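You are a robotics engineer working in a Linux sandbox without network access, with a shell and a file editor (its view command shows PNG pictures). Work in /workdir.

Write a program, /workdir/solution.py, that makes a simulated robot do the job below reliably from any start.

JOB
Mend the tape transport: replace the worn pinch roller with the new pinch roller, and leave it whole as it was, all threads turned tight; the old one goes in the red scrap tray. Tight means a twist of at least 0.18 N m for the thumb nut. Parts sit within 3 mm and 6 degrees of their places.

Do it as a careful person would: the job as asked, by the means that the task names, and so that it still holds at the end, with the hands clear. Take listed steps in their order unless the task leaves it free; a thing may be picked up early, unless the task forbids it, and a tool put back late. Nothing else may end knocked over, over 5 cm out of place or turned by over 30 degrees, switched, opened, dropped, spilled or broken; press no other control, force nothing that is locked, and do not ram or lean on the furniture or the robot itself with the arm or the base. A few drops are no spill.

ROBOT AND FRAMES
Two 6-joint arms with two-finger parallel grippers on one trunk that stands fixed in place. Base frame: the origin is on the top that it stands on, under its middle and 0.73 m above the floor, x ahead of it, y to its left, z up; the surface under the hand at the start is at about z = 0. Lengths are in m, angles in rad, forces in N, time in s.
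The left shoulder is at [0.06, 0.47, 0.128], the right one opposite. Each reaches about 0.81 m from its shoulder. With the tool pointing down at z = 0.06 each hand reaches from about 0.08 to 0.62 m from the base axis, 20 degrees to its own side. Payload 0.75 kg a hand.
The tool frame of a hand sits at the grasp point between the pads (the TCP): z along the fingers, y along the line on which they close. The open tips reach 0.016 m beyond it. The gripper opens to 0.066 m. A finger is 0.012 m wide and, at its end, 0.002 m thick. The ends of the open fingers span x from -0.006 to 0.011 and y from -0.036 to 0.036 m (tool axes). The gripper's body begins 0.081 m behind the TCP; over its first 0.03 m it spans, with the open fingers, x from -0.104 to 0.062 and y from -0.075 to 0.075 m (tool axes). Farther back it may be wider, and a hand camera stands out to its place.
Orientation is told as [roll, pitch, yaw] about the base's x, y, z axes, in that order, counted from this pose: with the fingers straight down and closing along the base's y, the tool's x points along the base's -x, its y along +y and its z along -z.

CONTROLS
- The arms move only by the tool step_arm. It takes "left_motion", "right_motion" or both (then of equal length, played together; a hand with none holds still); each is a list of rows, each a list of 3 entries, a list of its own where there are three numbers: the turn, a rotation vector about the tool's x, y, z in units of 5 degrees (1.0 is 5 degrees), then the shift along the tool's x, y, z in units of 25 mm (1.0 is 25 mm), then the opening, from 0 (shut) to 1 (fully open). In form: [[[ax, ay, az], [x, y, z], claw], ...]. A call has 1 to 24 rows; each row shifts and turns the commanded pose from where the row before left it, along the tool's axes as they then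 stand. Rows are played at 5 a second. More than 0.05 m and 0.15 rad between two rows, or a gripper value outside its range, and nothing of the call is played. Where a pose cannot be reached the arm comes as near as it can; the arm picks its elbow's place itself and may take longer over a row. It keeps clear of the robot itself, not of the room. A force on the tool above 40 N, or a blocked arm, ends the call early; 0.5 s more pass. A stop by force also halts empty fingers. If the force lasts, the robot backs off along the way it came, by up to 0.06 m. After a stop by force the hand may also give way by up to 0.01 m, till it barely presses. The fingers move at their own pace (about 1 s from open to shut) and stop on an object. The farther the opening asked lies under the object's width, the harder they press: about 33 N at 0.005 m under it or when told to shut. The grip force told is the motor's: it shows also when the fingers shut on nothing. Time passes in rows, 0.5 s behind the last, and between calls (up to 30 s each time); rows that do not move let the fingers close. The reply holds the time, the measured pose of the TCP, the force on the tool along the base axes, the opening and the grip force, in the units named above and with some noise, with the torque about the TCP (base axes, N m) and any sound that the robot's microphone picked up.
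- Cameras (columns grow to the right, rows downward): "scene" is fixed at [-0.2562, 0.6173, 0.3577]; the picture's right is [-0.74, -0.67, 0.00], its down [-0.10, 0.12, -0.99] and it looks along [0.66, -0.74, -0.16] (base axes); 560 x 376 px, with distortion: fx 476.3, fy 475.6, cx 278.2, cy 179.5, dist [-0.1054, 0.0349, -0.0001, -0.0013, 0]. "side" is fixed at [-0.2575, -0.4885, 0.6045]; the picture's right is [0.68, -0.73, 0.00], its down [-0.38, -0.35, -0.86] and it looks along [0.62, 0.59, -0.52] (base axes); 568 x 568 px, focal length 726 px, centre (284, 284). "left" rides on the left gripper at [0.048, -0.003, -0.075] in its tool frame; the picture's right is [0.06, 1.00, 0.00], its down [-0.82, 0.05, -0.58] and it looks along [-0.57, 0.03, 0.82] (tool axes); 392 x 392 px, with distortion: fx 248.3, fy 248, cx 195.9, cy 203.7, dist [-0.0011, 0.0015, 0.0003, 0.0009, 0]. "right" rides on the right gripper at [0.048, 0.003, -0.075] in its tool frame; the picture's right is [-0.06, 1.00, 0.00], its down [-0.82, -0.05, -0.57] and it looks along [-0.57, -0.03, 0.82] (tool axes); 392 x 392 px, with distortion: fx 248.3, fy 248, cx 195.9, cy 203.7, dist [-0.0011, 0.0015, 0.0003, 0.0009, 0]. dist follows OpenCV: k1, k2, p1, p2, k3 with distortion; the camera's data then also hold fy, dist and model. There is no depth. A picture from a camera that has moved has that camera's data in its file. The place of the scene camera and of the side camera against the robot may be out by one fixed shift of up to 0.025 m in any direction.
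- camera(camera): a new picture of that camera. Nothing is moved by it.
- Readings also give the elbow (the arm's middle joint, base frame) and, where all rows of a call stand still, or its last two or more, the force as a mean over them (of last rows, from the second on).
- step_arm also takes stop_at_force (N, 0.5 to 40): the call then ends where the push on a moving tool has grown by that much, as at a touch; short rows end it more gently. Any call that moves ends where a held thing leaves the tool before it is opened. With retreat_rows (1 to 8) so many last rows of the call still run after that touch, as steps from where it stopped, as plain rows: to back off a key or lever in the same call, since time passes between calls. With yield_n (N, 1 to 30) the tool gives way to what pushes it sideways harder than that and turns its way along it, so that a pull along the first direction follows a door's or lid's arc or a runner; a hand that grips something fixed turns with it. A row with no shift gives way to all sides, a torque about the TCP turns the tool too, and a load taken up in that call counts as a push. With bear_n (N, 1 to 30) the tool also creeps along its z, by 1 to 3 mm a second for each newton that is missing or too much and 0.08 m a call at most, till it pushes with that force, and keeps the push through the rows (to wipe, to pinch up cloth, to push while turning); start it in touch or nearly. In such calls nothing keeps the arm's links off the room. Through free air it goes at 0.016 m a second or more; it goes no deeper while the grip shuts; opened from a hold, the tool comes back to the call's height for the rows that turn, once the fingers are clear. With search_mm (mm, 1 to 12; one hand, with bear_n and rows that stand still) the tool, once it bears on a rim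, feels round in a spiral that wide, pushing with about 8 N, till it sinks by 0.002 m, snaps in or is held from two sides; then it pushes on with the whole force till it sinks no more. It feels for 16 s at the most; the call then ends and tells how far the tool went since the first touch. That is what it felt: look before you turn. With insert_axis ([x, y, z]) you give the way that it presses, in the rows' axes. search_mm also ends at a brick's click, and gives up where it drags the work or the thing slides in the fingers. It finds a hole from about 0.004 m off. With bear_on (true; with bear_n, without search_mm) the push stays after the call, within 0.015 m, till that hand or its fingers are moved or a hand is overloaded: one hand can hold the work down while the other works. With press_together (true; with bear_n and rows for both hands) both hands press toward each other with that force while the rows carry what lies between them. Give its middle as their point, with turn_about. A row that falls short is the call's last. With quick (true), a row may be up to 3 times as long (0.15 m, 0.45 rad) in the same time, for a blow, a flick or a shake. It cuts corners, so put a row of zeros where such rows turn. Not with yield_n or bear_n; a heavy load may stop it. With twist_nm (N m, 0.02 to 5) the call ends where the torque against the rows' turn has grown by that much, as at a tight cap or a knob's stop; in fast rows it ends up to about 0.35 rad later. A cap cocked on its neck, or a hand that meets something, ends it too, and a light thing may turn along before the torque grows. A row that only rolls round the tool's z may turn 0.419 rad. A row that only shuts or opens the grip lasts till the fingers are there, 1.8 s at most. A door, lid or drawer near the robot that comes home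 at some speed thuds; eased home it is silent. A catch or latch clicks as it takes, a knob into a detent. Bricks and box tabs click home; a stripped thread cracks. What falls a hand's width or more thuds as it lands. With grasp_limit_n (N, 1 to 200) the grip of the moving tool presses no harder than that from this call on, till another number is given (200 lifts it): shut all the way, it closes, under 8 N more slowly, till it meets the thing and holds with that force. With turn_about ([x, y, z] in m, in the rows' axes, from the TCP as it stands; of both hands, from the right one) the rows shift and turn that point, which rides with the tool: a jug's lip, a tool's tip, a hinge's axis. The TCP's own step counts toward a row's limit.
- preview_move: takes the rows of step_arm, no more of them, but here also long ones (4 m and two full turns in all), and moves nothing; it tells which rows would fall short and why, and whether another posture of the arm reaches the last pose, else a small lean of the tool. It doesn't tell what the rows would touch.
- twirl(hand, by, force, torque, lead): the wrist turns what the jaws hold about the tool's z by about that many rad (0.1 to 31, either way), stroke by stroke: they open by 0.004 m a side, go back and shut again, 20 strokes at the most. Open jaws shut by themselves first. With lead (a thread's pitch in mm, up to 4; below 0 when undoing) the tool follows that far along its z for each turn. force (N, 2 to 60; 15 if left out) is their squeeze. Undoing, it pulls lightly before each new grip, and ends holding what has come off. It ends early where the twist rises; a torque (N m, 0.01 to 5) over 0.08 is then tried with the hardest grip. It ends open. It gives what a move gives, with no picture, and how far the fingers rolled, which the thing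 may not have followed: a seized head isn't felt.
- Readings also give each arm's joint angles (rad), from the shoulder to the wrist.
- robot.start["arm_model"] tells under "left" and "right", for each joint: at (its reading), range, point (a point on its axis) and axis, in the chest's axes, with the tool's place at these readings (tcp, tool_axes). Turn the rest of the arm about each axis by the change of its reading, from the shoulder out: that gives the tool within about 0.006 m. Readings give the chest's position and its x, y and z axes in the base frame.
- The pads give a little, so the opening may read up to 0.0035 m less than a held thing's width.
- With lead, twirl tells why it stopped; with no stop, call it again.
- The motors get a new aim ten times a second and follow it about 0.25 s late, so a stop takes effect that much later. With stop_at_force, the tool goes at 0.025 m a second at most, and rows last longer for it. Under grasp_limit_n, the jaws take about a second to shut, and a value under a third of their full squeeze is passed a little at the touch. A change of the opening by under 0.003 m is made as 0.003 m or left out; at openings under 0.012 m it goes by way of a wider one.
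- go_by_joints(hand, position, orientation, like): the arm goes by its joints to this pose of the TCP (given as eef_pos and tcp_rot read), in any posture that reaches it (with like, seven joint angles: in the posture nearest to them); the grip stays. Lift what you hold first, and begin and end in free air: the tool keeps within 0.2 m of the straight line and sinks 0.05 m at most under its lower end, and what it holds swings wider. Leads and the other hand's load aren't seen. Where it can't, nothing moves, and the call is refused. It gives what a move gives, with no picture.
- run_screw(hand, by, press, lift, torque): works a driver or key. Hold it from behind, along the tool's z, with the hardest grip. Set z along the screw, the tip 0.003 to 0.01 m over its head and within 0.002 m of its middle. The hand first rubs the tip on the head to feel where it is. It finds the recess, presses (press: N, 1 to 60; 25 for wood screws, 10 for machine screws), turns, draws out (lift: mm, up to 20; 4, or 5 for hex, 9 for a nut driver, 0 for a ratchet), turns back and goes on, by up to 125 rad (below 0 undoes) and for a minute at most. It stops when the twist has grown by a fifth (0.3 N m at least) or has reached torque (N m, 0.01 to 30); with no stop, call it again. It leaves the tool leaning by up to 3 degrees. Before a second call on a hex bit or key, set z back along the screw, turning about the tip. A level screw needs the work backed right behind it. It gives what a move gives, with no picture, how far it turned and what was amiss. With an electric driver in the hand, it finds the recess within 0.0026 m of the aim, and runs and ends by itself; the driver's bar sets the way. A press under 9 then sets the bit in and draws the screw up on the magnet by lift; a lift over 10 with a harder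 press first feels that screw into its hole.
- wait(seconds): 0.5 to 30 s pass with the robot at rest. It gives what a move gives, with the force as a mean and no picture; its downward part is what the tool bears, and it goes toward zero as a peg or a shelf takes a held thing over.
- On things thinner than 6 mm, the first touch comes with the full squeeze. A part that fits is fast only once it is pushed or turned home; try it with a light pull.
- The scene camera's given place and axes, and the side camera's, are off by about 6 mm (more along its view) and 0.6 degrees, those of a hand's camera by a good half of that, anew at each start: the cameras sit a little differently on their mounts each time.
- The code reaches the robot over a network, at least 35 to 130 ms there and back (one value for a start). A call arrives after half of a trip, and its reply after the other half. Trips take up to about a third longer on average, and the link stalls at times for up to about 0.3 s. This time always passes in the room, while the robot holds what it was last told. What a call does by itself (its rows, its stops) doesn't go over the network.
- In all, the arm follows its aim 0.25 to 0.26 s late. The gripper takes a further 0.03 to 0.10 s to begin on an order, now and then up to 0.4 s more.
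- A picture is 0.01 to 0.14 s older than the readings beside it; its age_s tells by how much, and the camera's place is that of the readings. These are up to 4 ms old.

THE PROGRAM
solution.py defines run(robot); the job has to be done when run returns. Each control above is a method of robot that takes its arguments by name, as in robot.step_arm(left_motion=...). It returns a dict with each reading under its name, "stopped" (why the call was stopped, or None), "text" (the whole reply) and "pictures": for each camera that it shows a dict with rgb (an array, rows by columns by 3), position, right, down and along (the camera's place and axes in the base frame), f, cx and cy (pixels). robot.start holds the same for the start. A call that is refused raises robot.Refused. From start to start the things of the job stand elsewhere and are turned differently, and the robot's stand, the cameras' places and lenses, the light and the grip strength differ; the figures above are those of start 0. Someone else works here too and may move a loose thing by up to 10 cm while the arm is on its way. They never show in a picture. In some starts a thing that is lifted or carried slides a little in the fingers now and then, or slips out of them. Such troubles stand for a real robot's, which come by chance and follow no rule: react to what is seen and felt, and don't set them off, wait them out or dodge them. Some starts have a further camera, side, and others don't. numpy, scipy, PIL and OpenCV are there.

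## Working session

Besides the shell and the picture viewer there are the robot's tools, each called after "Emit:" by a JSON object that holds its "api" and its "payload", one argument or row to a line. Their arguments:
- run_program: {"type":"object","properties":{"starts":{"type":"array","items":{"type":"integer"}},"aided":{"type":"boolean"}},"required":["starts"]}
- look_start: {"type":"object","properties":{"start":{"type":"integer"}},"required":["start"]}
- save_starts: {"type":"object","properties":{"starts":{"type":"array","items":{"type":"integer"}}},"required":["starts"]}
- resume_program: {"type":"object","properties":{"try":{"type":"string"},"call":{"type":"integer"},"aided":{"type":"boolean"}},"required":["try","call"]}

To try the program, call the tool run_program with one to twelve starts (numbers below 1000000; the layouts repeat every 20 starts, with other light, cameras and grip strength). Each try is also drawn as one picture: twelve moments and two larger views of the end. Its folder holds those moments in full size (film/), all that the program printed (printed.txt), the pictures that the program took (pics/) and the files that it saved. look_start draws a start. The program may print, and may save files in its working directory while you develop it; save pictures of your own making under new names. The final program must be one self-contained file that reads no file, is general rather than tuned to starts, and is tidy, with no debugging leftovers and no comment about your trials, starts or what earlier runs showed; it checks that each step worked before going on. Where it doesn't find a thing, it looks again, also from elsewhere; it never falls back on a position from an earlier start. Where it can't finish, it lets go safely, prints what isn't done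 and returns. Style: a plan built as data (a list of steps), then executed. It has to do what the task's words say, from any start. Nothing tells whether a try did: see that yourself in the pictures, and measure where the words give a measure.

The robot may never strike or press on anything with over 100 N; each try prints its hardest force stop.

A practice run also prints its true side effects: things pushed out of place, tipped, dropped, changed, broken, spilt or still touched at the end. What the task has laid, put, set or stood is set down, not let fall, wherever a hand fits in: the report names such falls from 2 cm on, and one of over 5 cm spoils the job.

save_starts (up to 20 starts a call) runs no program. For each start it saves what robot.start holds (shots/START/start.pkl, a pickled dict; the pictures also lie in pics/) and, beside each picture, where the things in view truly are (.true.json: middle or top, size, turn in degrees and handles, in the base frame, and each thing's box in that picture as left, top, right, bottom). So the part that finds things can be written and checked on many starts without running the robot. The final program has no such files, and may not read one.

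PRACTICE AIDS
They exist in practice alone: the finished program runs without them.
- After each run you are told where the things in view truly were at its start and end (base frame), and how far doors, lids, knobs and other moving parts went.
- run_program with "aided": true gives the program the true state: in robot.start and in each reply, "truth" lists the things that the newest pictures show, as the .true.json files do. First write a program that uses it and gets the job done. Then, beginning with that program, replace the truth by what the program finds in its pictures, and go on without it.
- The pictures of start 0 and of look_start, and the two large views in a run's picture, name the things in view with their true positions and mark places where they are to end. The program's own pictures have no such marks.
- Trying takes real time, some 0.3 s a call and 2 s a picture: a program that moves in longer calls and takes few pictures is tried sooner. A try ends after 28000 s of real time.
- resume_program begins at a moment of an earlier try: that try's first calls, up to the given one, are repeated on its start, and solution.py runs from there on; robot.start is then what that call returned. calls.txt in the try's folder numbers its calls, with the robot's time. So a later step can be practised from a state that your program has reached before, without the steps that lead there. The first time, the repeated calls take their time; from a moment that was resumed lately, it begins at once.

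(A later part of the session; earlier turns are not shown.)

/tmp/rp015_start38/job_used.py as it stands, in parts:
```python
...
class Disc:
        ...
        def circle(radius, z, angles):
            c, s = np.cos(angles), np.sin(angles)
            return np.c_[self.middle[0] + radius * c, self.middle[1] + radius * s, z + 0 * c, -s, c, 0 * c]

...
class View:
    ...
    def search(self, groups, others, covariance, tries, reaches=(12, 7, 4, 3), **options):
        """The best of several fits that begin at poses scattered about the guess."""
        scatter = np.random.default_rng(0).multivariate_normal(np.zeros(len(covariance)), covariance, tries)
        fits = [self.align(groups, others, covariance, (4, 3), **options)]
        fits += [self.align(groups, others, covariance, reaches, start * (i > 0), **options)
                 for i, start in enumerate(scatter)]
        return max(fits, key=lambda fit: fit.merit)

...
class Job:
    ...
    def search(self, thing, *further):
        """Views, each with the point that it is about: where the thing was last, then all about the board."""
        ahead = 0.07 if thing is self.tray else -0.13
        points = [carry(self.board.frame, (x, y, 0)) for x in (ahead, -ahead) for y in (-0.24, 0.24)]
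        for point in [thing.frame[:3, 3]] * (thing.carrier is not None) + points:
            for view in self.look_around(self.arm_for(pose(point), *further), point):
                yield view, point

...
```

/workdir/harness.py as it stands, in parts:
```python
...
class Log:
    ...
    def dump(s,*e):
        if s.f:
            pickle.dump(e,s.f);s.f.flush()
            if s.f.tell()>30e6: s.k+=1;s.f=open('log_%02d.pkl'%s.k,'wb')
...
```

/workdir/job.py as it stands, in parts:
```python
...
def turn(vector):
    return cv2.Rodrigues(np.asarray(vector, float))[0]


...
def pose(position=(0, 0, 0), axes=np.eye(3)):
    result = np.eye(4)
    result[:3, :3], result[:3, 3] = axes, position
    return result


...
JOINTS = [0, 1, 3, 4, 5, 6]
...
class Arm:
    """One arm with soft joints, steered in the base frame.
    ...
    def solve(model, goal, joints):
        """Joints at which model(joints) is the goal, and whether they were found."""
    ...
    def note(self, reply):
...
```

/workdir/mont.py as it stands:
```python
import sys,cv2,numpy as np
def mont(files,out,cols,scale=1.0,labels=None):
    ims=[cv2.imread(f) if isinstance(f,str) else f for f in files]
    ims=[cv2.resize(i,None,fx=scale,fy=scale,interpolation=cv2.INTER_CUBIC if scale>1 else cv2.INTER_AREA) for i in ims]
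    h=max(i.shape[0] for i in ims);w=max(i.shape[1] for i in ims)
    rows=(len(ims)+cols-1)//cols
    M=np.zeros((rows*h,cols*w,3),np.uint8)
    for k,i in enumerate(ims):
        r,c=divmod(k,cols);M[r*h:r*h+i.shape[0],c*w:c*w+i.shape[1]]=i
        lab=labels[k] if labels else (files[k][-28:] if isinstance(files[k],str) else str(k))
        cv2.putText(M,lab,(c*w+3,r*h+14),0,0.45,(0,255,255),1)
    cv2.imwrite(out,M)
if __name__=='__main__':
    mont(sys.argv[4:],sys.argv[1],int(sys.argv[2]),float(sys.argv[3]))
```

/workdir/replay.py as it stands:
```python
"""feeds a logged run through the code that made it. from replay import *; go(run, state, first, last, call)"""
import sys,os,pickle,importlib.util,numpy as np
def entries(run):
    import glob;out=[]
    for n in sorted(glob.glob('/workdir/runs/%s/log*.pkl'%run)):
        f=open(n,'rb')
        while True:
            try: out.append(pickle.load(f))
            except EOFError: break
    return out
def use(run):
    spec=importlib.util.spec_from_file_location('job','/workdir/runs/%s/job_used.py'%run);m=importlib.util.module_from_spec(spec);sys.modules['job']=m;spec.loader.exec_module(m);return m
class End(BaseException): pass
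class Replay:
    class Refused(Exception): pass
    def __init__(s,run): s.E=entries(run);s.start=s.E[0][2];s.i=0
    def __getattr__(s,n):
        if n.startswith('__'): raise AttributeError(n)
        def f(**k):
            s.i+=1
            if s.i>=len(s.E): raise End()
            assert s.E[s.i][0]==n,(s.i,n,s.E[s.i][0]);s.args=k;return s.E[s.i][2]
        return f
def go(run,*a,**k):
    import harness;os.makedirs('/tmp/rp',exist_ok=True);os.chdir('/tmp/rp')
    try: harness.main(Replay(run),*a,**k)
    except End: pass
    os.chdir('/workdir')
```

```bash
cd /workdir; export OMP_NUM_THREADS=1; cat > an_j2.py <<'E'
import sys,pickle,numpy as np
from replay import entries
from job import *
np.set_printoptions(precision=1,suppress=True,linewidth=220,formatter={'float':lambda x:'%6.1f'%x})
out=[]
for run in sys.argv[1:]:
  E=entries(run)
  class R: start=E[0][2]
  for side in ('left','right'):
    A=Arm(R,side,[]);C=A.told.copy();qc=A.joints.copy();seg=0
    for c,(n,k,r) in enumerate(E):
        if n!='step_arm' or side+'_motion' not in k: continue
        qb=A.joints.copy();rawb=None;A.note(r);raw=np.array(r[side+'_joint angles'])[JOINTS]
        path=[qc]
        for row in k[side+'_motion']:
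            C=C@pose(np.array(row[1])*.025,turn(np.radians(np.array(row[0])*5)))
            path.append(A.solve(A.forward,C,path[-1])[0])
        qc=path[-1]
        if A.hindrance: C=A.told.copy();qc=A.joints.copy();seg+=1;continue
        out.append(dict(run=run,side=side,c=c,seg=seg,path=np.array(path),qb=qb,q=A.joints.copy(),raw=raw,F=np.array(r[side+'_contact_force']),tcp=A.told[:3,3].copy(),text=r['text'] if c==340 else ''))
pickle.dump(out,open('/tmp/j2.pkl','wb'))
E
python3 an_j2.py 015_start20 015_start26 015_start33; python3 - <<'E'
import pickle,numpy as np
np.set_printoptions(precision=1,suppress=True,linewidth=220,formatter={'float':lambda x:'%6.1f'%x})
O=pickle.load(open('/tmp/j2.pkl','rb'))
S=[o for o in O if o['run']=='015_start20' and o['side']=='left' and 335<=o['c']<385]
q0=S[0]['raw']
for o in S: print(o['c'],'cmd',(o['path'][-1]-q0)*1e3,'raw',(o['raw']-q0)*1e3,'ik-raw',(o['q']-o['raw'])*1e3)
print([o['text'] for o in S if o['text']][0])
E
cat /tmp/dump?.txt
```

```text
335 cmd [   1.1  -36.6   14.7    4.6   -9.2   -0.7] raw [   0.0    0.0    0.0    0.0    0.0    0.0] ik-raw [  -1.2    0.3   -1.9    0.1    2.3    1.1]
337 cmd [  -3.7  -36.7   14.8    4.6  -10.5   -6.1] raw [   0.0    0.0    2.0   -2.0   -4.0    0.0] ik-raw [  -0.9   -1.4   -1.2   -0.7    2.2   -1.0]
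338 cmd [  -9.8  -36.7   14.8    4.7  -10.8   -5.5] raw [  -6.0   -2.0    4.0   -2.0   -6.0   -3.0] ik-raw [   0.5    0.3   -0.9   -0.1    1.5    0.2]
339 cmd [ -12.1  -36.6   14.8    4.7  -12.2   -1.3] raw [  -6.0   -6.0    7.0   -6.0   -7.0    0.0] ik-raw [   1.2   -0.8   -0.6    0.9   -0.2   -0.4]
340 cmd [ -13.9  -36.6   14.8    4.7  -14.6   -0.0] raw [ -13.0   -7.0    7.0    0.0  -13.0    0.0] ik-raw [   0.3    0.0    0.4    0.2    1.2   -0.6]
341 cmd [  -6.5  -36.6   14.7    4.7   -5.8   -6.0] raw [  -7.0   -7.0    9.0   -4.0  -13.0    0.0] ik-raw [  -1.6   -0.4   -0.9    1.3    1.4    0.2]
343 cmd [  -5.9  -36.6   14.7    4.7   -2.9   -3.0] raw [  -7.0   -9.0   13.0   -4.0  -13.0    0.0] ik-raw [  -0.7    1.0   -2.3    0.6    3.7    0.2]
344 cmd [  -5.4  -36.7   14.7    4.7  -15.8   -1.9] raw [  -7.0   -9.0   13.0   -4.0  -13.0    0.0] ik-raw [  -0.5    0.6   -2.4    0.6    4.2    0.4]
345 cmd [ -11.7   -2.5   -0.4   10.5    1.1   -8.5] raw [  -9.0   -9.0   11.0    3.0   -7.0   -3.0] ik-raw [  -0.9   -0.0   -1.3   -0.2    1.6   -0.3]
346 cmd [  -9.1    7.4  -12.2    4.9    7.1   -8.5] raw [ -11.0   -4.0   -1.0   -4.0    0.0   -3.0] ik-raw [   0.4    0.8   -0.7    0.5    2.0    0.5]
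347 cmd [  -4.2   11.5  -12.2    4.9   -1.8   -2.0] raw [  -4.0    5.0   -7.0   -4.0    1.0    4.0] ik-raw [  -1.2   -0.3   -0.2   -0.7    0.1   -0.8]
348 cmd [  -3.8   37.7  -12.3    4.8   -1.7   -1.9] raw [  -4.0   21.0   -8.0   -4.0   -2.0    4.0] ik-raw [  -0.8   -1.8   -0.9    1.1    0.1   -1.0]
350 cmd [  -4.9  -26.6  -12.0    6.3   -1.9   -3.3] raw [  -6.0    7.0  -12.0    0.0    0.0    4.0] ik-raw [   0.9    0.9   -1.2   -0.1    0.9   -0.7]
352 cmd [ -14.5  -24.8  -12.1   10.2   16.1  -14.5] raw [ -13.0    5.0  -12.0    5.0    8.0  -12.0] ik-raw [   0.9    0.2   -0.3   -0.5    0.9   -0.6]
353 cmd [  -7.8  -24.7  -12.2   10.2   18.9   -3.1] raw [ -13.0    5.0  -12.0    5.0    8.0   -5.0] ik-raw [   1.0   -1.1    1.2   -1.3   -0.1    1.6]
354 cmd [  -6.2  -24.7  -12.2   10.2   21.1   -9.6] raw [  -6.0    5.0  -12.0    1.0   14.0   -5.0] ik-raw [  -0.3   -0.4   -1.8   -0.7    2.4    0.2]
355 cmd [ -12.9  -24.7  -12.2   10.2   11.6   -4.1] raw [ -11.0    3.0  -12.0    1.0    8.0   -5.0] ik-raw [   0.3    0.4   -0.9    0.2    0.7   -0.5]
356 cmd [  -7.6  -24.7  -12.2   10.2   22.2   -2.2] raw [ -11.0    3.0  -10.0    5.0   12.0   -2.0] ik-raw [  -0.4   -1.6   -0.5    1.5    1.1   -0.2]
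358 cmd [  -7.8  -24.7  -12.2   10.3   12.5  -12.7] raw [ -11.0    1.0  -10.0    3.0   12.0   -3.0] ik-raw [   0.4    0.3   -1.0    0.6    2.2   -0.8]
359 cmd [  -6.8    8.9  -12.0   10.2    8.2  -13.6] raw [ -11.0    1.0  -10.0    3.0    5.0   -7.0] ik-raw [   0.7    1.1   -2.7   -0.6    3.3   -0.3]
360 cmd [  -6.0   13.1  -12.0   10.2   19.3   -5.9] raw [  -9.0    1.0  -10.0    3.0    7.0   -7.0] ik-raw [  -1.1    1.3   -1.4    0.5    1.7   -0.4]
361 cmd [  -6.2   13.1  -12.0   10.1   21.4   -3.6] raw [  -9.0    3.0   -8.0    3.0    7.0   -7.0] ik-raw [  -0.0   -1.9    0.7    0.5   -1.2    0.6]
362 cmd [ -10.3   13.1  -11.9   10.1   21.5   -2.1] raw [  -9.0    5.0   -8.0    3.0   17.0   -3.0] ik-raw [   0.3   -0.0   -2.5   -0.3    1.1   -0.8]
363 cmd [ -10.1   44.7  -11.2   10.1   21.2   -2.1] raw [  -9.0   21.0  -10.0    5.0   17.0    0.0] ik-raw [  -0.6   -0.9    0.4   -0.9    0.6   -0.5]
365 cmd [ -10.5  -19.9  -12.7   10.1   24.0   -2.1] raw [ -11.0   14.0  -10.0    5.0   22.0    0.0] ik-raw [   0.5   -0.7   -2.1    0.0    1.8   -0.3]
367 cmd [ -14.2  -14.2  -12.6   10.1   14.2  -10.9] raw [ -13.0   10.0  -10.0    5.0   17.0   -3.0] ik-raw [   0.5   -0.0   -0.5    0.8    0.6   -0.3]
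368 cmd [ -11.9  -14.4  -12.6   10.1    5.4  -13.9] raw [ -13.0   10.0  -10.0    5.0    7.0  -10.0] ik-raw [   1.7   -0.9    0.5   -1.0    0.9    1.1]
370 cmd [  -9.7  -14.4  -12.6   10.1    7.1   -6.1] raw [ -13.0   10.0  -10.0    5.0    7.0  -10.0] ik-raw [   1.3   -2.0    1.3    0.2   -0.5    1.5]
371 cmd [ -10.7  -14.4  -12.6   10.1    2.9   -4.2] raw [ -11.0    8.0  -10.0    3.0    3.0   -2.0] ik-raw [  -1.4    1.3   -1.2    0.4    2.0    1.2]
372 cmd [  -7.7  -14.4  -12.5   10.1   13.3  -12.9] raw [ -11.0    8.0  -10.0    5.0    5.0   -5.0] ik-raw [  -0.2   -0.2    0.3   -0.2   -0.1    0.1]
373 cmd [ -10.4  -14.4  -12.5   10.1   14.6  -13.9] raw [ -11.0    8.0  -10.0    7.0    7.0   -7.0] ik-raw [  -0.2    0.7   -1.6   -0.1    2.8   -0.3]
374 cmd [ -13.6  -14.4  -12.5   10.1    6.8  -14.1] raw [ -11.0    8.0  -10.0    7.0    7.0   -9.0] ik-raw [  -1.2   -0.5   -0.3    1.1    1.1    0.5]
375 cmd [ -13.2   45.0  -12.9    9.9    7.1  -14.0] raw [ -11.0   22.0  -10.0    5.0    5.0   -9.0] ik-raw [  -0.3    0.4   -0.6    0.1    1.2    1.6]
377 cmd [ -13.6  -20.1  -12.5   10.1    6.8  -14.1] raw [ -11.0    8.0  -10.0    7.0    5.0  -10.0] ik-raw [  -0.8    1.7   -1.8   -1.2    2.2    0.4]
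379 cmd [  -7.3  -17.6  -12.5   10.1   17.6   -7.2] raw [  -9.0    8.0  -10.0    3.0    7.0   -7.0] ik-raw [  -1.2   -0.3    0.7    0.6   -0.8   -0.7]
380 cmd [  -6.5  -17.5  -12.5   10.0   21.7   -3.1] raw [  -9.0    8.0  -10.0    7.0   12.0   -5.0] ik-raw [   0.8    0.0   -1.1   -1.6    1.8    1.1]
381 cmd [ -13.2  -17.5  -12.5   10.0   15.3   -6.2] raw [ -13.0    8.0  -10.0    7.0   12.0   -5.0] ik-raw [   0.4   -1.0    0.3   -1.0    0.6    0.6]
382 cmd [  -6.9  -17.6  -12.5   10.1   10.7   -7.6] raw [  -9.0    7.0  -10.0    5.0   12.0   -2.0] ik-raw [  -1.3    0.4   -1.5    0.2    1.3    0.0]
384 cmd [  -6.6   45.0  -12.3   10.0   10.7   -7.5] raw [  -9.0   22.0  -10.0    3.0    5.0   -7.0] ik-raw [   0.0    0.2    1.0   -0.7    0.2    0.5]
t: 520.5
left_eef_pos: [0.3285, 0.0699, 0.1003]
left_tcp_rot: [-0.018, 0.014, -0.014]
left_contact_force: [7.5, -13.0, 0.2]
left_torque: [0.19, 0.07, 0.0]
left_gripper_width: 0.0228
left_grip_force: 32.7
left_joint angles: [0.97, 0.468, 0.0, 1.333, 0.023, 1.333, 0.951]
left_elbow: [0.167, 0.314, 0.369]
right_eef_pos: [0.2623, -0.3332, 0.2422]
right_tcp_rot: [0.016, 0.025, -0.004]
right_contact_force: [1.6, 0.6, 0.0]
right_torque: [-0.01, -0.01, 0.0]
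right_gripper_width: 0.066
right_grip_force: 0.1
right_joint angles: [0.572, -0.372, 0.0, 1.899, 0.026, 1.625, 0.578]
right_elbow: [0.0151, -0.499, 0.4288]
left joints allow a turn about the tool's z of: [4.014, -2.094]
chest position: [-0.0001, -0.0, 0.1277]
chest axes: [[1.0, 0.0, 0.0], [0.0, 1.0, 0.0], [0.0, 0.0, 1.0]]
```

```bash
cd /workdir; cat > an_dip.py <<'E'
import re,sys,glob
import numpy as np
SE={'new roller':(-14,-28),'cap':(-14,-28),'left nut':(0,82),'right nut':(0,-82),'left spacer':(0,82),'right spacer':(0,-82),'cover':(0,0),'shield':(0,0)}
EN={'new roller':65,'cap':71}
R={}
for d in sorted(glob.glob('runs/%s_start*'%sys.argv[1])):
    cur=None;pend=False;n=0
    for l in open(d+'/log.txt'):
        m=re.search(r' enter (\w) (.*)',l)
        if m: cur=m.group(2).strip();continue
        if re.search('let_go|TROUBLE|=== STEP|turned',l): cur=None
        if not cur: continue
        m=re.search(r' dip \w (\S+)',l)
        if m: pend=float(m.group(1))>0.007;continue
        m=re.search(r'held .* at \[(.*?)\] (\S+) open.*foot (\d+)',l)
        if m and pend:
            pend=False;x,y,z=map(float,m.group(1).split());s=SE[cur];k=cur.split()[-1]
            R.setdefault(k,[]).append((np.hypot(x-s[0],y-s[1]),z-EN.get(cur,122),int(m.group(3))-EN.get(cur,122),x-s[0],y-s[1]))
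for k,l in R.items():
    A=np.array(l);on=A[:,2]<=-2
    print(k,len(A),'in',on.sum())
    print('  in   off',np.sort(A[on,0]).round(1),'\n       z',np.sort(A[on,1]).round(1))
    print('  stuck off',np.sort(A[~on,0]).round(1),'\n       z',np.sort(A[~on,1]).round(1))
E
python3 an_dip.py 015; cat /tmp/dump?.txt
```

```text
roller 22 in 8
  in   off [0.1 0.2 0.3 0.3 0.4 0.5 0.6 0.7] 
       z [-8.6 -7.5 -6.8 -6.7 -6.3 -5.  -4.6 -4. ]
  stuck off [0.6 1.1 1.1 1.2 1.3 1.3 1.3 1.3 1.4 1.7 1.8 1.8 1.8 1.9] 
       z [-1.3 -0.8 -0.7 -0.7 -0.7 -0.6 -0.6 -0.6 -0.5 -0.2  0.   0.   0.4  0.5]
cap 41 in 14
  in   off [0.1 0.3 0.4 0.4 0.5 0.5 0.6 0.6 0.6 0.7 0.8 0.8 0.9 1. ] 
       z [-5.5 -5.5 -4.9 -4.7 -3.3 -3.1 -3.1 -2.9 -2.8 -2.6 -2.3 -1.9 -1.6  1. ]
  stuck off [0.3 0.4 0.6 0.7 0.7 0.8 1.  1.  1.  1.1 1.2 1.2 1.8 1.9 2.  2.  2.1 2.1
 2.6 2.8 3.  3.  3.2 3.5 3.6 3.8 3.9] 
       z [-1.2 -1.1 -0.8 -0.8 -0.3  0.2  0.3  0.3  0.4  0.4  1.1  1.1  2.   2.1
  2.1  2.1  2.1  2.2  2.2  2.2  2.2  2.3  2.3  2.3  2.4  2.5  2.5]
shield 11 in 10
  in   off [0.3 0.6 0.8 0.9 1.4 1.6 1.7 2.  5.8 7.1] 
       z [-9.2 -8.3 -7.7 -7.2 -7.  -6.8 -6.6 -6.6 -6.3 -4.2]
  stuck off [1.8] 
       z [-0.5]
spacer 42 in 15
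  in   off [0.3 0.6 0.8 0.8 0.8 0.9 1.  1.1 1.1 1.1 1.1 1.4 1.7 1.8 1.9] 
       z [-9.6 -9.2 -8.6 -8.3 -8.2 -7.7 -7.6 -7.2 -7.2 -7.  -7.  -6.9 -5.9 -5.6
 -5.4]
  stuck off [0.5 0.6 0.7 0.7 0.7 0.9 1.  1.1 1.1 1.1 1.1 1.2 1.2 1.3 1.4 1.4 1.5 1.6
 1.6 1.7 1.8 1.9 2.3 2.5 2.5 3.3 3.5] 
       z [-1.8 -1.7 -1.5 -1.4 -1.3 -1.3 -1.2 -1.2 -1.1 -1.1 -0.8 -0.8 -0.5 -0.4
 -0.4 -0.4 -0.3 -0.2 -0.2 -0.1  0.   0.   0.1  0.1  0.2  0.2  0.4]
cover 11 in 7
  in   off [0.3 0.4 0.8 1.  1.1 1.2 1.6] 
       z [-9.5 -7.8 -7.1 -6.3 -6.2 -4.9 -3.7]
  stuck off [1.5 1.7 2.3 2.4] 
       z [-0.6  0.   0.1  0.1]
nut 17 in 11
  in   off [0.1 0.2 0.3 0.4 0.5 0.5 0.6 0.6 0.7 0.7 1.1] 
       z [-5.3 -5.2 -5.2 -5.  -5.  -4.9 -4.9 -4.9 -4.8 -3.8 -3.3]
  stuck off [0.8 1.4 1.6 2.1 2.1 2.6] 
       z [-0.6  0.   0.1  0.2  0.2  0.5]
015_start38 83
```

```bash
cd /workdir; python3 - <<'E'
import re,glob,numpy as np
for d in sorted(glob.glob('runs/015_start*')):
    cur=None;pend=None;out=[];F=None
    for l in open(d+'/log.txt'):
        m=re.search(r' enter (\w) (.*)',l)
        if m: cur=m.group(2).strip();continue
        if re.search('let_go|TROUBLE|=== STEP|turned',l): cur=None
        if cur!='cap': continue
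        m=re.search(r' dip \w (\S+)',l)
        if m: pend=float(m.group(1));continue
        m=re.search(r'touch.*tool \[(.*?)\] F (\S+) (\S+) (\S+)',l)
        if m: F=m.group(4);tz=float(m.group(1).split()[2])
        m=re.search(r'held .*local \[(.*?)\].* at \[(.*?)\] (\S+) open.*foot (\d+)',l)
        if m and pend and pend>0:
            x,y,z=map(float,m.group(2).split());out.append('[d%.0f off %.1f z%.1f T%s F%s]'%(pend*1e3,np.hypot(x+14,y+28),z,m.group(4),F));loc=m.group(1);pend=None
    if out: print(d[9:],'local',loc,' '.join(out))
E
```

```text
start20 local  3.5  0.1 20.2 [d13 off 2.6 z71.2 T71 F3.3] [d14 off 2.0 z71.3 T71 F6.5] [d12 off 0.8 z70.2 T70 F8.4] [d13 off 0.3 z69.8 T70 F6.3] [d5 off 0.3 z66.0 T66 F0.6]
start22 local  4.2 -0.1 15.6 [d13 off 1.0 z72.0 T69 F5.4] [d7 off 0.5 z68.4 T66 F2.6] [d11 off 3.0 z73.5 T71 F6.6] [d9 off 3.8 z73.5 T71 F9.1] [d11 off 0.6 z69.4 T67 F2.6] [d4 off 0.1 z68.3 T66 F3.9] [d12 off 0.4 z72.1 T70 F9.1] [d7 off 0.5 z68.7 T66 F4.2] [d12 off 2.8 z73.3 T71 F11.9] [d8 off 3.0 z73.4 T71 F13.7] [d14 off 1.1 z73.3 T71 F11.5] [d8 off 1.2 z73.1 T71 F13.7] [d13 off 0.8 z68.2 T66 F1.6] [d3 off 0.9 z68.2 T66 F5.6] [d13 off 3.5 z73.2 T71 F9.2] [d8 off 3.9 z73.2 T71 F15.0] [d12 off 1.8 z73.3 T71 F7.0] [d8 off 0.8 z68.1 T66 F2.9] [d12 off 2.1 z73.1 T71 F10.8] [d8 off 3.2 z73.0 T70 F17.2] [d11 off 0.4 z67.9 T65 F5.5]
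start26 local  4.1  0.1 16.9 [d14 off 1.0 z69.9 T70 F7.9] [d5 off 0.6 z68.0 T66 F7.5] [d14 off 1.0 z73.1 T71 F10.6] [d8 off 1.0 z73.2 T71 F9.4] [d13 off 1.9 z73.2 T71 F11.7] [d8 off 2.1 z73.1 T71 F7.2] [d14 off 0.7 z72.1 T70 F7.5] [d7 off 0.7 z67.9 T66 F2.4]
start28 local  2.7  0.3 20.8 [d14 off 0.6 z69.1 T69 F5.5] [d4 off 0.9 z68.1 T68 F1.2] [d12 off 1.2 z71.3 T71 F8.4] [d14 off 0.6 z70.2 T70 F7.6] [d12 off 2.0 z71.4 T71 F6.6] [d11 off 3.6 z71.4 T71 F7.1] [d13 off 0.9 z67.7 T67 F3.4]
start29 local  4.3  0.2 19.3 [d11 off 0.7 z70.7 T71 F7.8] [d9 off 0.6 z65.5 T66 F2.4]
start33 local  3.3  0.2 20.2 [d15 off 0.3 z66.3 T66 F1.7]
start36 local  1.6  0.2 19.  [d10 off 0.1 z66.1 T66 F7.9]
start37 local  3.   0.2 20.5 [d8 off 0.4 z65.5 T66 F1.8]
```

```bash
cd /workdir; for s in 20 22 26 28 29 33 36 37; do echo "== $s"; awk '/=== STEP 13/{f=1} /=== STEP 14/{f=0} f' runs/015_start$s/log.txt | grep "held cap\|accept cap\|close_on" | sed 's/  */ /g; s/^\(c[0-9]*\) t[0-9]*/\1/; s/open.*foot/T/; s/tilt.*at \[/at [/' | head -6 | cut -c1-150; done; cat /tmp/dump?.txt
```

```text
== 20
c321 accept cap True [(0.96, 77)] [216.7 0.6 25.1] up 1.00 board (210 0 foot 25 yaw -90 tilt 0)
c323 accept cap True [(0.95, 76)] [216.6 0.6 25.2] up 1.00 board (210 0 foot 25 yaw -90 tilt 0)
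c329 close_on L cap
c332 held cap True sup 0.98/52 local [ 3.5 0.1 20.2] at [-124.2 -87.6 49.2] 0.4 T 50 yaw -89 tilt 0)
c334 held cap True sup 0.96/52 local [ 3.5 0.1 20.2] at [-13.2 -28.5 89.3] 0.6 T 89 yaw -90 tilt 0)
c336 held cap True sup 0.98/52 local [ 3.5 0.1 20.2] at [-16.7 -30.1 78.4] 0.8 T 78 yaw -90 tilt 1)
== 22
c346 accept cap True [(0.81, 65)] [210.1 1.9 24. ] up 1.00 board (207 -1 foot 25 yaw -95 tilt 0)
c348 accept cap True [(0.8, 64)] [210.3 1.8 24.2] up 1.00 board (207 -1 foot 25 yaw -95 tilt 0)
c351 close_on L cap
c354 held cap True sup 0.90/50 local [ 3.4 0. 17.9] at [-126.8 -39.5 50.3] 0.5 T 50 yaw -96 tilt 0)
c356 held cap True sup 0.88/50 local [ 3.4 0. 17.9] at [-14.3 -28. 85.4] 0.3 T 85 yaw -96 tilt 0)
c358 held cap True sup 0.88/50 local [ 3.4 0. 17.9] at [-13.1 -29.4 79.9] 1.1 T 79 yaw -96 tilt 1)
== 26
c323 accept cap True [(0.86, 69)] [207. -3.9 24.4] up 1.00 board (210 -3 foot 25 yaw -96 tilt 0)
c325 accept cap True [(0.8, 64)] [206.7 -4.1 24. ] up 1.00 board (210 -3 foot 25 yaw -96 tilt 0)
c330 accept cap True [(0.85, 57)] [206.6 -4.2 23.6] up 1.00 board (210 -3 foot 25 yaw -96 tilt 0)
c334 accept cap False [(0.65, 42)] [206.6 -4.2 23.6] up 1.00 board (208 0 foot 25 yaw -96 tilt 7)
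c334 accept cap True [(0.65, 42)] [205.4 -1.1 23.7] up 1.00 board (208 0 foot 25 yaw -96 tilt 7)
c339 accept cap True [(0.82, 55)] [204.3 -2.2 23.3] up 1.00 board (208 -1 foot 25 yaw -96 tilt 0)
== 28
c311 accept cap True [(0.96, 77)] [212. -0.4 24.7] up 1.00 board (207 0 foot 25 yaw -91 tilt 0)
c313 accept cap True [(1.0, 67)] [211.9 -0.4 24.7] up 1.00 board (207 0 foot 25 yaw -91 tilt 0)
c318 accept cap True [(0.93, 74)] [212. -0.4 24.8] up 1.00 board (207 0 foot 25 yaw -91 tilt 0)
c326 accept cap True [(0.95, 76)] [212.2 1.6 24.9] up 1.00 board (207 2 foot 25 yaw -91 tilt 0)
c333 accept cap True [(0.94, 75)] [212.2 0.8 25. ] up 1.00 board (207 1 foot 25 yaw -90 tilt 0)
c342 accept cap True [(0.94, 75)] [212.3 -0.1 25.1] up 1.00 board (207 1 foot 25 yaw -91 tilt 0)
== 29
c344 accept cap True [(0.9, 72)] [211.3 -1.5 23.9] up 1.00 board (209 1 foot 25 yaw -88 tilt 0)
c346 accept cap True [(0.91, 73)] [211.2 -1.6 24. ] up 1.00 board (209 1 foot 25 yaw -88 tilt 0)
c357 close_on L cap
c360 held cap True sup 0.92/51 local [ 4.3 0.2 19.3] at [-124.9 -88.6 48.3] 0.7 T 48 yaw -88 tilt 1)
c362 held cap True sup 0.98/51 local [ 4.3 0.2 19.3] at [-13. -28.1 91.3] 0.6 T 91 yaw -44 tilt 1)
c364 held cap True sup 1.00/51 local [ 4.3 0.2 19.3] at [-12.8 -29.5 77.5] 0.6 T 78 yaw -44 tilt 1)
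== 33
c362 accept cap True [(0.94, 75)] [206.5 2.1 24.5] up 1.00 board (208 1 foot 25 yaw -92 tilt 0)
c364 accept cap True [(0.94, 75)] [206.4 2.1 24.6] up 1.00 board (208 1 foot 25 yaw -92 tilt 0)
c369 close_on L cap
c372 held cap True sup 0.96/49 local [ 3.3 0.2 20.2] at [-125.8 -88.4 48.4] 0.4 T 49 yaw -92 tilt 0)
c374 held cap True sup 0.98/49 local [ 3.3 0.2 20.2] at [-15.1 -29. 87.6] 0.6 T 88 yaw -93 tilt 0)
c376 held cap True sup 0.96/49 local [ 3.3 0.2 20.2] at [-14. -29.1 79.2] 1.5 T 79 yaw -92 tilt 2)
== 36
c348 accept cap True [(0.86, 69)] [197.3 0.6 24.8] up 1.00 board (206 -1 foot 25 yaw -111 tilt 0)
c350 accept cap True [(1.0, 67)] [197.3 0.7 24.8] up 1.00 board (206 -1 foot 25 yaw -111 tilt 0)
c357 close_on L cap
c360 held cap True sup 0.96/51 local [ 1.6 0.2 19. ] at [-126.9 -91.7 50.7] 0.5 T 51 yaw -111 tilt 0)
c362 held cap True sup 0.98/51 local [ 1.6 0.2 19. ] at [-13.2 -28. 88.8] 0.3 T 88 yaw -111 tilt 0)
c364 held cap True sup 0.98/51 local [ 1.6 0.2 19. ] at [-14.5 -29. 79.7] 1.2 T 79 yaw -111 tilt 1)
== 37
c432 accept cap True [(0.8, 64)] [201.8 -35.4 26.1] up 1.00 board (206 -37 foot 25 yaw -87 tilt 0)
c434 accept cap True [(0.84, 67)] [201.6 -35.2 26.1] up 1.00 board (206 -37 foot 25 yaw -87 tilt 0)
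c444 close_on L cap
c447 held cap True sup 0.94/52 local [ 3. 0.2 20.5] at [-127.3 -131.2 49.3] 0.7 T 50 yaw -86 tilt 0)
c450 held cap True sup 0.90/52 local [ 3. 0.2 20.5] at [-14.7 -27.4 88.8] 0.4 T 89 yaw -87 tilt 0)
c452 held cap True sup 0.85/52 local [ 3. 0.2 20.5] at [-16.4 -29.2 75.6] 0.5 T 76 yaw -87 tilt 0)
015_start38 83
```

```bash
cd /workdir; python3 - <<'E'
import pickle,numpy as np,cv2
O=pickle.load(open('/tmp/j2.pkl','rb'))
img=np.full((4*260,6*260,3),255,np.uint8)
keys=[('015_start20','left'),('015_start26','left'),('015_start33','left'),('015_start33','right')]
for r,(run,side) in enumerate(keys):
    S=[o for o in O if o['run']==run and o['side']==side and len(o['path'])<=3 and np.abs(o['path'][-1]-o['path'][0])[[0,3,4,5]].max()<.03]
    for j in range(6):
        x=np.array([o['path'][-1][j]-o['qb'][j] for o in S]);y=np.array([o['q'][j]-o['qb'][j] for o in S]);seg=np.array([o['seg'] for o in S])
        for s in set(seg): x[seg==s]-=np.median((x-y)[seg==s])
        k=5000 if j not in(1,2) else 3000
        cx,cy=j*260+130,r*260+130
        cv2.line(img,(cx-125,cy),(cx+125,cy),(200,200,200));cv2.line(img,(cx,cy-125),(cx,cy+125),(200,200,200));cv2.line(img,(cx-100,cy+100),(cx+100,cy-100),(200,220,255))
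        for t in range(-20,21,5): cv2.line(img,(int(cx+t*k/1e3),cy-3),(int(cx+t*k/1e3),cy+3),(150,150,150));cv2.line(img,(cx-3,int(cy+t*k/1e3)),(cx+3,int(cy+t*k/1e3)),(150,150,150))
        for a,b in zip(x,y):
            if abs(a*k)<128 and abs(b*k)<128: cv2.circle(img,(int(cx+a*k),int(cy-b*k)),1,(160,0,0),-1)
        cv2.putText(img,'%s %s j%d'%(run[9:],side,j),(cx-125,cy-112),0,.4,(0,0,0))
cv2.imwrite('v/a.png',img)
E
cat /tmp/dump?.txt
```

```text
015_start38 83
```

View /workdir/v/a.png

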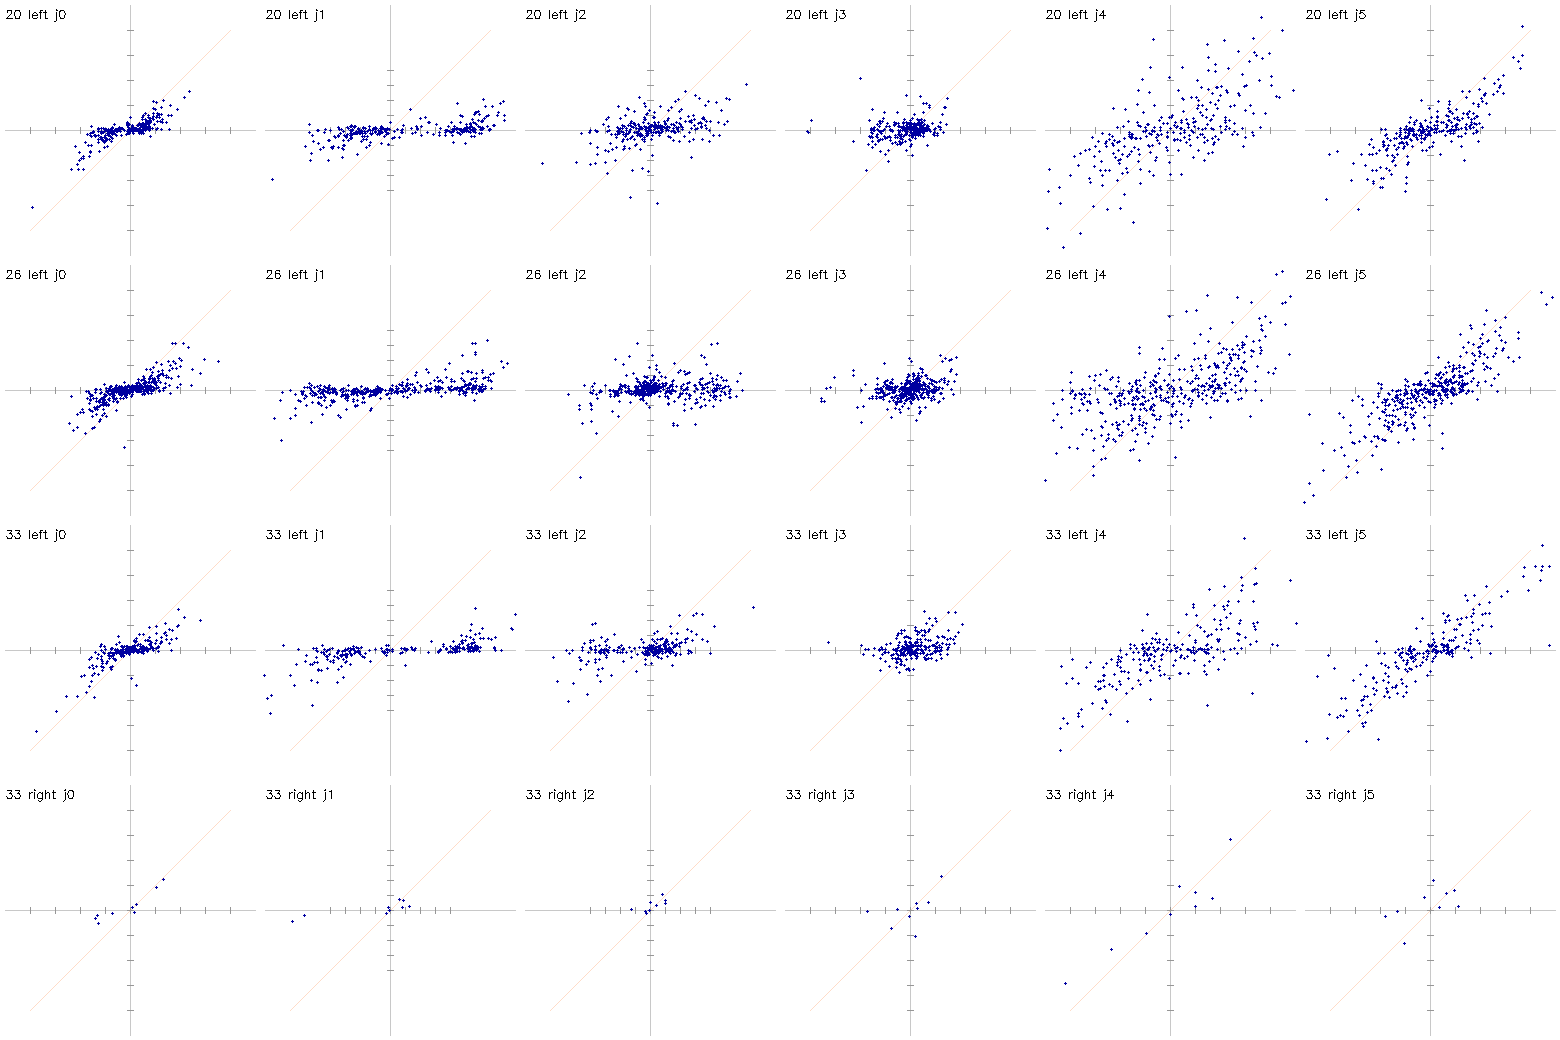

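```bash
cd /workdir; export OMP_NUM_THREADS=1; grep "INJECT\|TROUBLE" runs/015_start31/log.txt | cut -c1-130 | head -12; grep "INJECT\|TROUBLE\|STEP" runs/015_start37/log.txt | cut -c1-130 | tail -42 | head -34; python3 - <<'E'
import cv2,numpy as np
from replay import entries
from mont import mont
import re
ims=[];lab=[]
for run in ('015_start31','015_start37'):
    E=entries(run);cs=[int(l.split()[0][1:]) for l in open('runs/%s/log.txt'%run) if 'TROUBLE' in l and 'hindered' in l]
    cs=cs[:4] if '31' in run else [cs[0],cs[1],cs[len(cs)//2],cs[-1]]
    for c in cs:
        while E[c][0]!='camera': c-=1
        ims.append(np.uint8(255*(E[c][2]['pictures'][E[c][1]['camera']]['rgb'][::-1,::-1,::-1]/255.)**.75));lab.append(str(c))
mont(ims,'v/a.png',4,1.0,lab)
E
```

```text
c126 t261  INJECT drop right nut -0.03 0 0.03 0
c171 t332     TROUBLE the fingers missed the right nut
c186 t354     TROUBLE the left arm was hindered: stopped in row 3 (left hand): the force on the tool passed its limit at 41 N (the
c225 t402     TROUBLE the fingers missed the right nut
c314 t883    TROUBLE the right nut is not to be found
c392 t1310    TROUBLE the right nut is not to be found
c414 t1362     TROUBLE the fingers missed the right nut
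c0 t0  === STEP 0 find_transport
c11 t25  === STEP 1 find_loose scrap tray
c14 t32  === STEP 2 find_loose new roller
c16 t36  === STEP 3 unscrew left nut
c76 t139  === STEP 4 lay_aside left nut
c83 t152  === STEP 5 unscrew right nut
c143 t255  === STEP 6 lay_aside right nut
c151 t270  === STEP 7 lay_aside cover
c166 t288    INJECT drop cover 0.005 0 0.005 0
c168 t292    TROUBLE the cover slipped out of the fingers
c181 t322  === STEP 8 lay_aside left spacer
c206 t355  === STEP 9 lay_aside right spacer
c228 t388  === STEP 10 lay_aside shield
c242 t407    INJECT drop shield -0.005 0 0.005 0
c244 t410    TROUBLE the shield slipped out of the fingers
c272 t476     TROUBLE the left arm was hindered: stopped in row 4 (left hand): the force on the tool passed its limit at 41 N (the
c309 t525     TROUBLE the fingers missed the shield
c312 t531  === STEP 11 pull_off worn roller cap
c338 t565  === STEP 12 put_on new roller
c370 t619      TROUBLE the new roller is not where it was
c377 t630      TROUBLE the new roller is not where it was
c430 t704  === STEP 13 put_on cap
c464 t740  === STEP 14 push_home cap
c477 t754  === STEP 15 scrap worn roller
c487 t770     INJECT drop worn roller 0 0 0.05 0.6
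c489 t774     TROUBLE the worn roller slipped out of the fingers
c527 t849  === STEP 16 put_on shield
c565 t899  === STEP 17 put_on right spacer
c616 t957  === STEP 18 put_on left spacer
c648 t998  === STEP 19 put_on cover
c660 t1013      TROUBLE the left arm was hindered: stopped in row 4 (left hand): the force on the tool passed its limit at 40 N (t
c686 t1038      TROUBLE the left arm was hindered: stopped in row 3 (left hand): the force on the tool passed its limit at 57 N (t
c724 t1073      TROUBLE the fingers missed the cover
c738 t1109      TROUBLE the left arm was hindered: stopped in row 4 (left hand): the force on the tool passed its limit at 44 N (t
```

View /workdir/v/a.png

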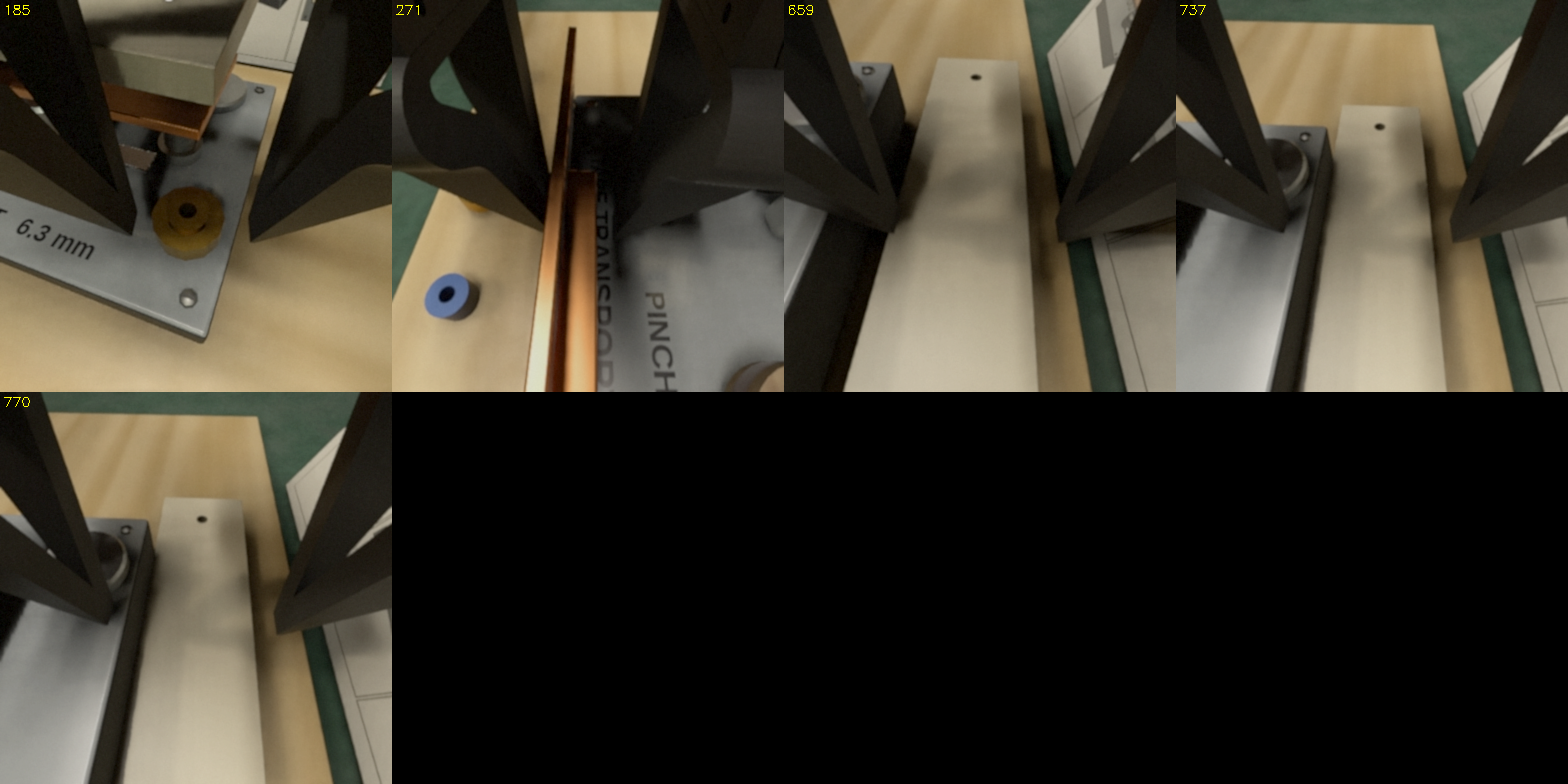

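```bash
cd /workdir; for d in runs/0*; do f=$d/log.txt; [ -f $f ] || continue; grep -q INJECT.drop $f && continue; grep -m1 -A12 "slipped out" $f | grep "slipped\|accept" | head -2 | sed "s|^|$(basename $d) |; s/  */ /g" | cut -c1-190; done; cat /tmp/dump?.txt
```

```text
011_start0 c229 t346 the cap slipped out of the fingers
013_start7 c650 t837 TROUBLE the right nut slipped out of the fingers
013_start7 c655 t845 accept right nut True [(0.97, 67)] [ 208.3 -211. 7.8] (206 -213 foot 9 yaw 174 tilt 0) col 0.22 -0.98 -1.93
014_start4 c681 t952 TROUBLE the left nut slipped out of the fingers
014_start4 c686 t960 accept left nut True [(0.96, 66), (0.62, 56), (0.54, 29)] [210.8 227.2 8.9] up 1.00 board (208 229 foot 9 yaw -106 tilt 0)
014_start7 c703 t966 TROUBLE the left nut slipped out of the fingers
014_start7 c708 t974 accept left nut True [(0.97, 67), (0.67, 60), (0.51, 40)] [210.1 223.2 8.5] up 1.00 board (210 222 foot 9 yaw -77 tilt 0)
015_start20 c756 t990 TROUBLE the left nut slipped out of the fingers
015_start20 c761 t996 accept left nut True [(0.85, 60), (0.83, 59), (0.7, 64)] [245.2 255.9 8.1] up 1.00 board (239 257 foot 9 yaw -27 tilt 180)
015_start38 83
015_start22 250
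```

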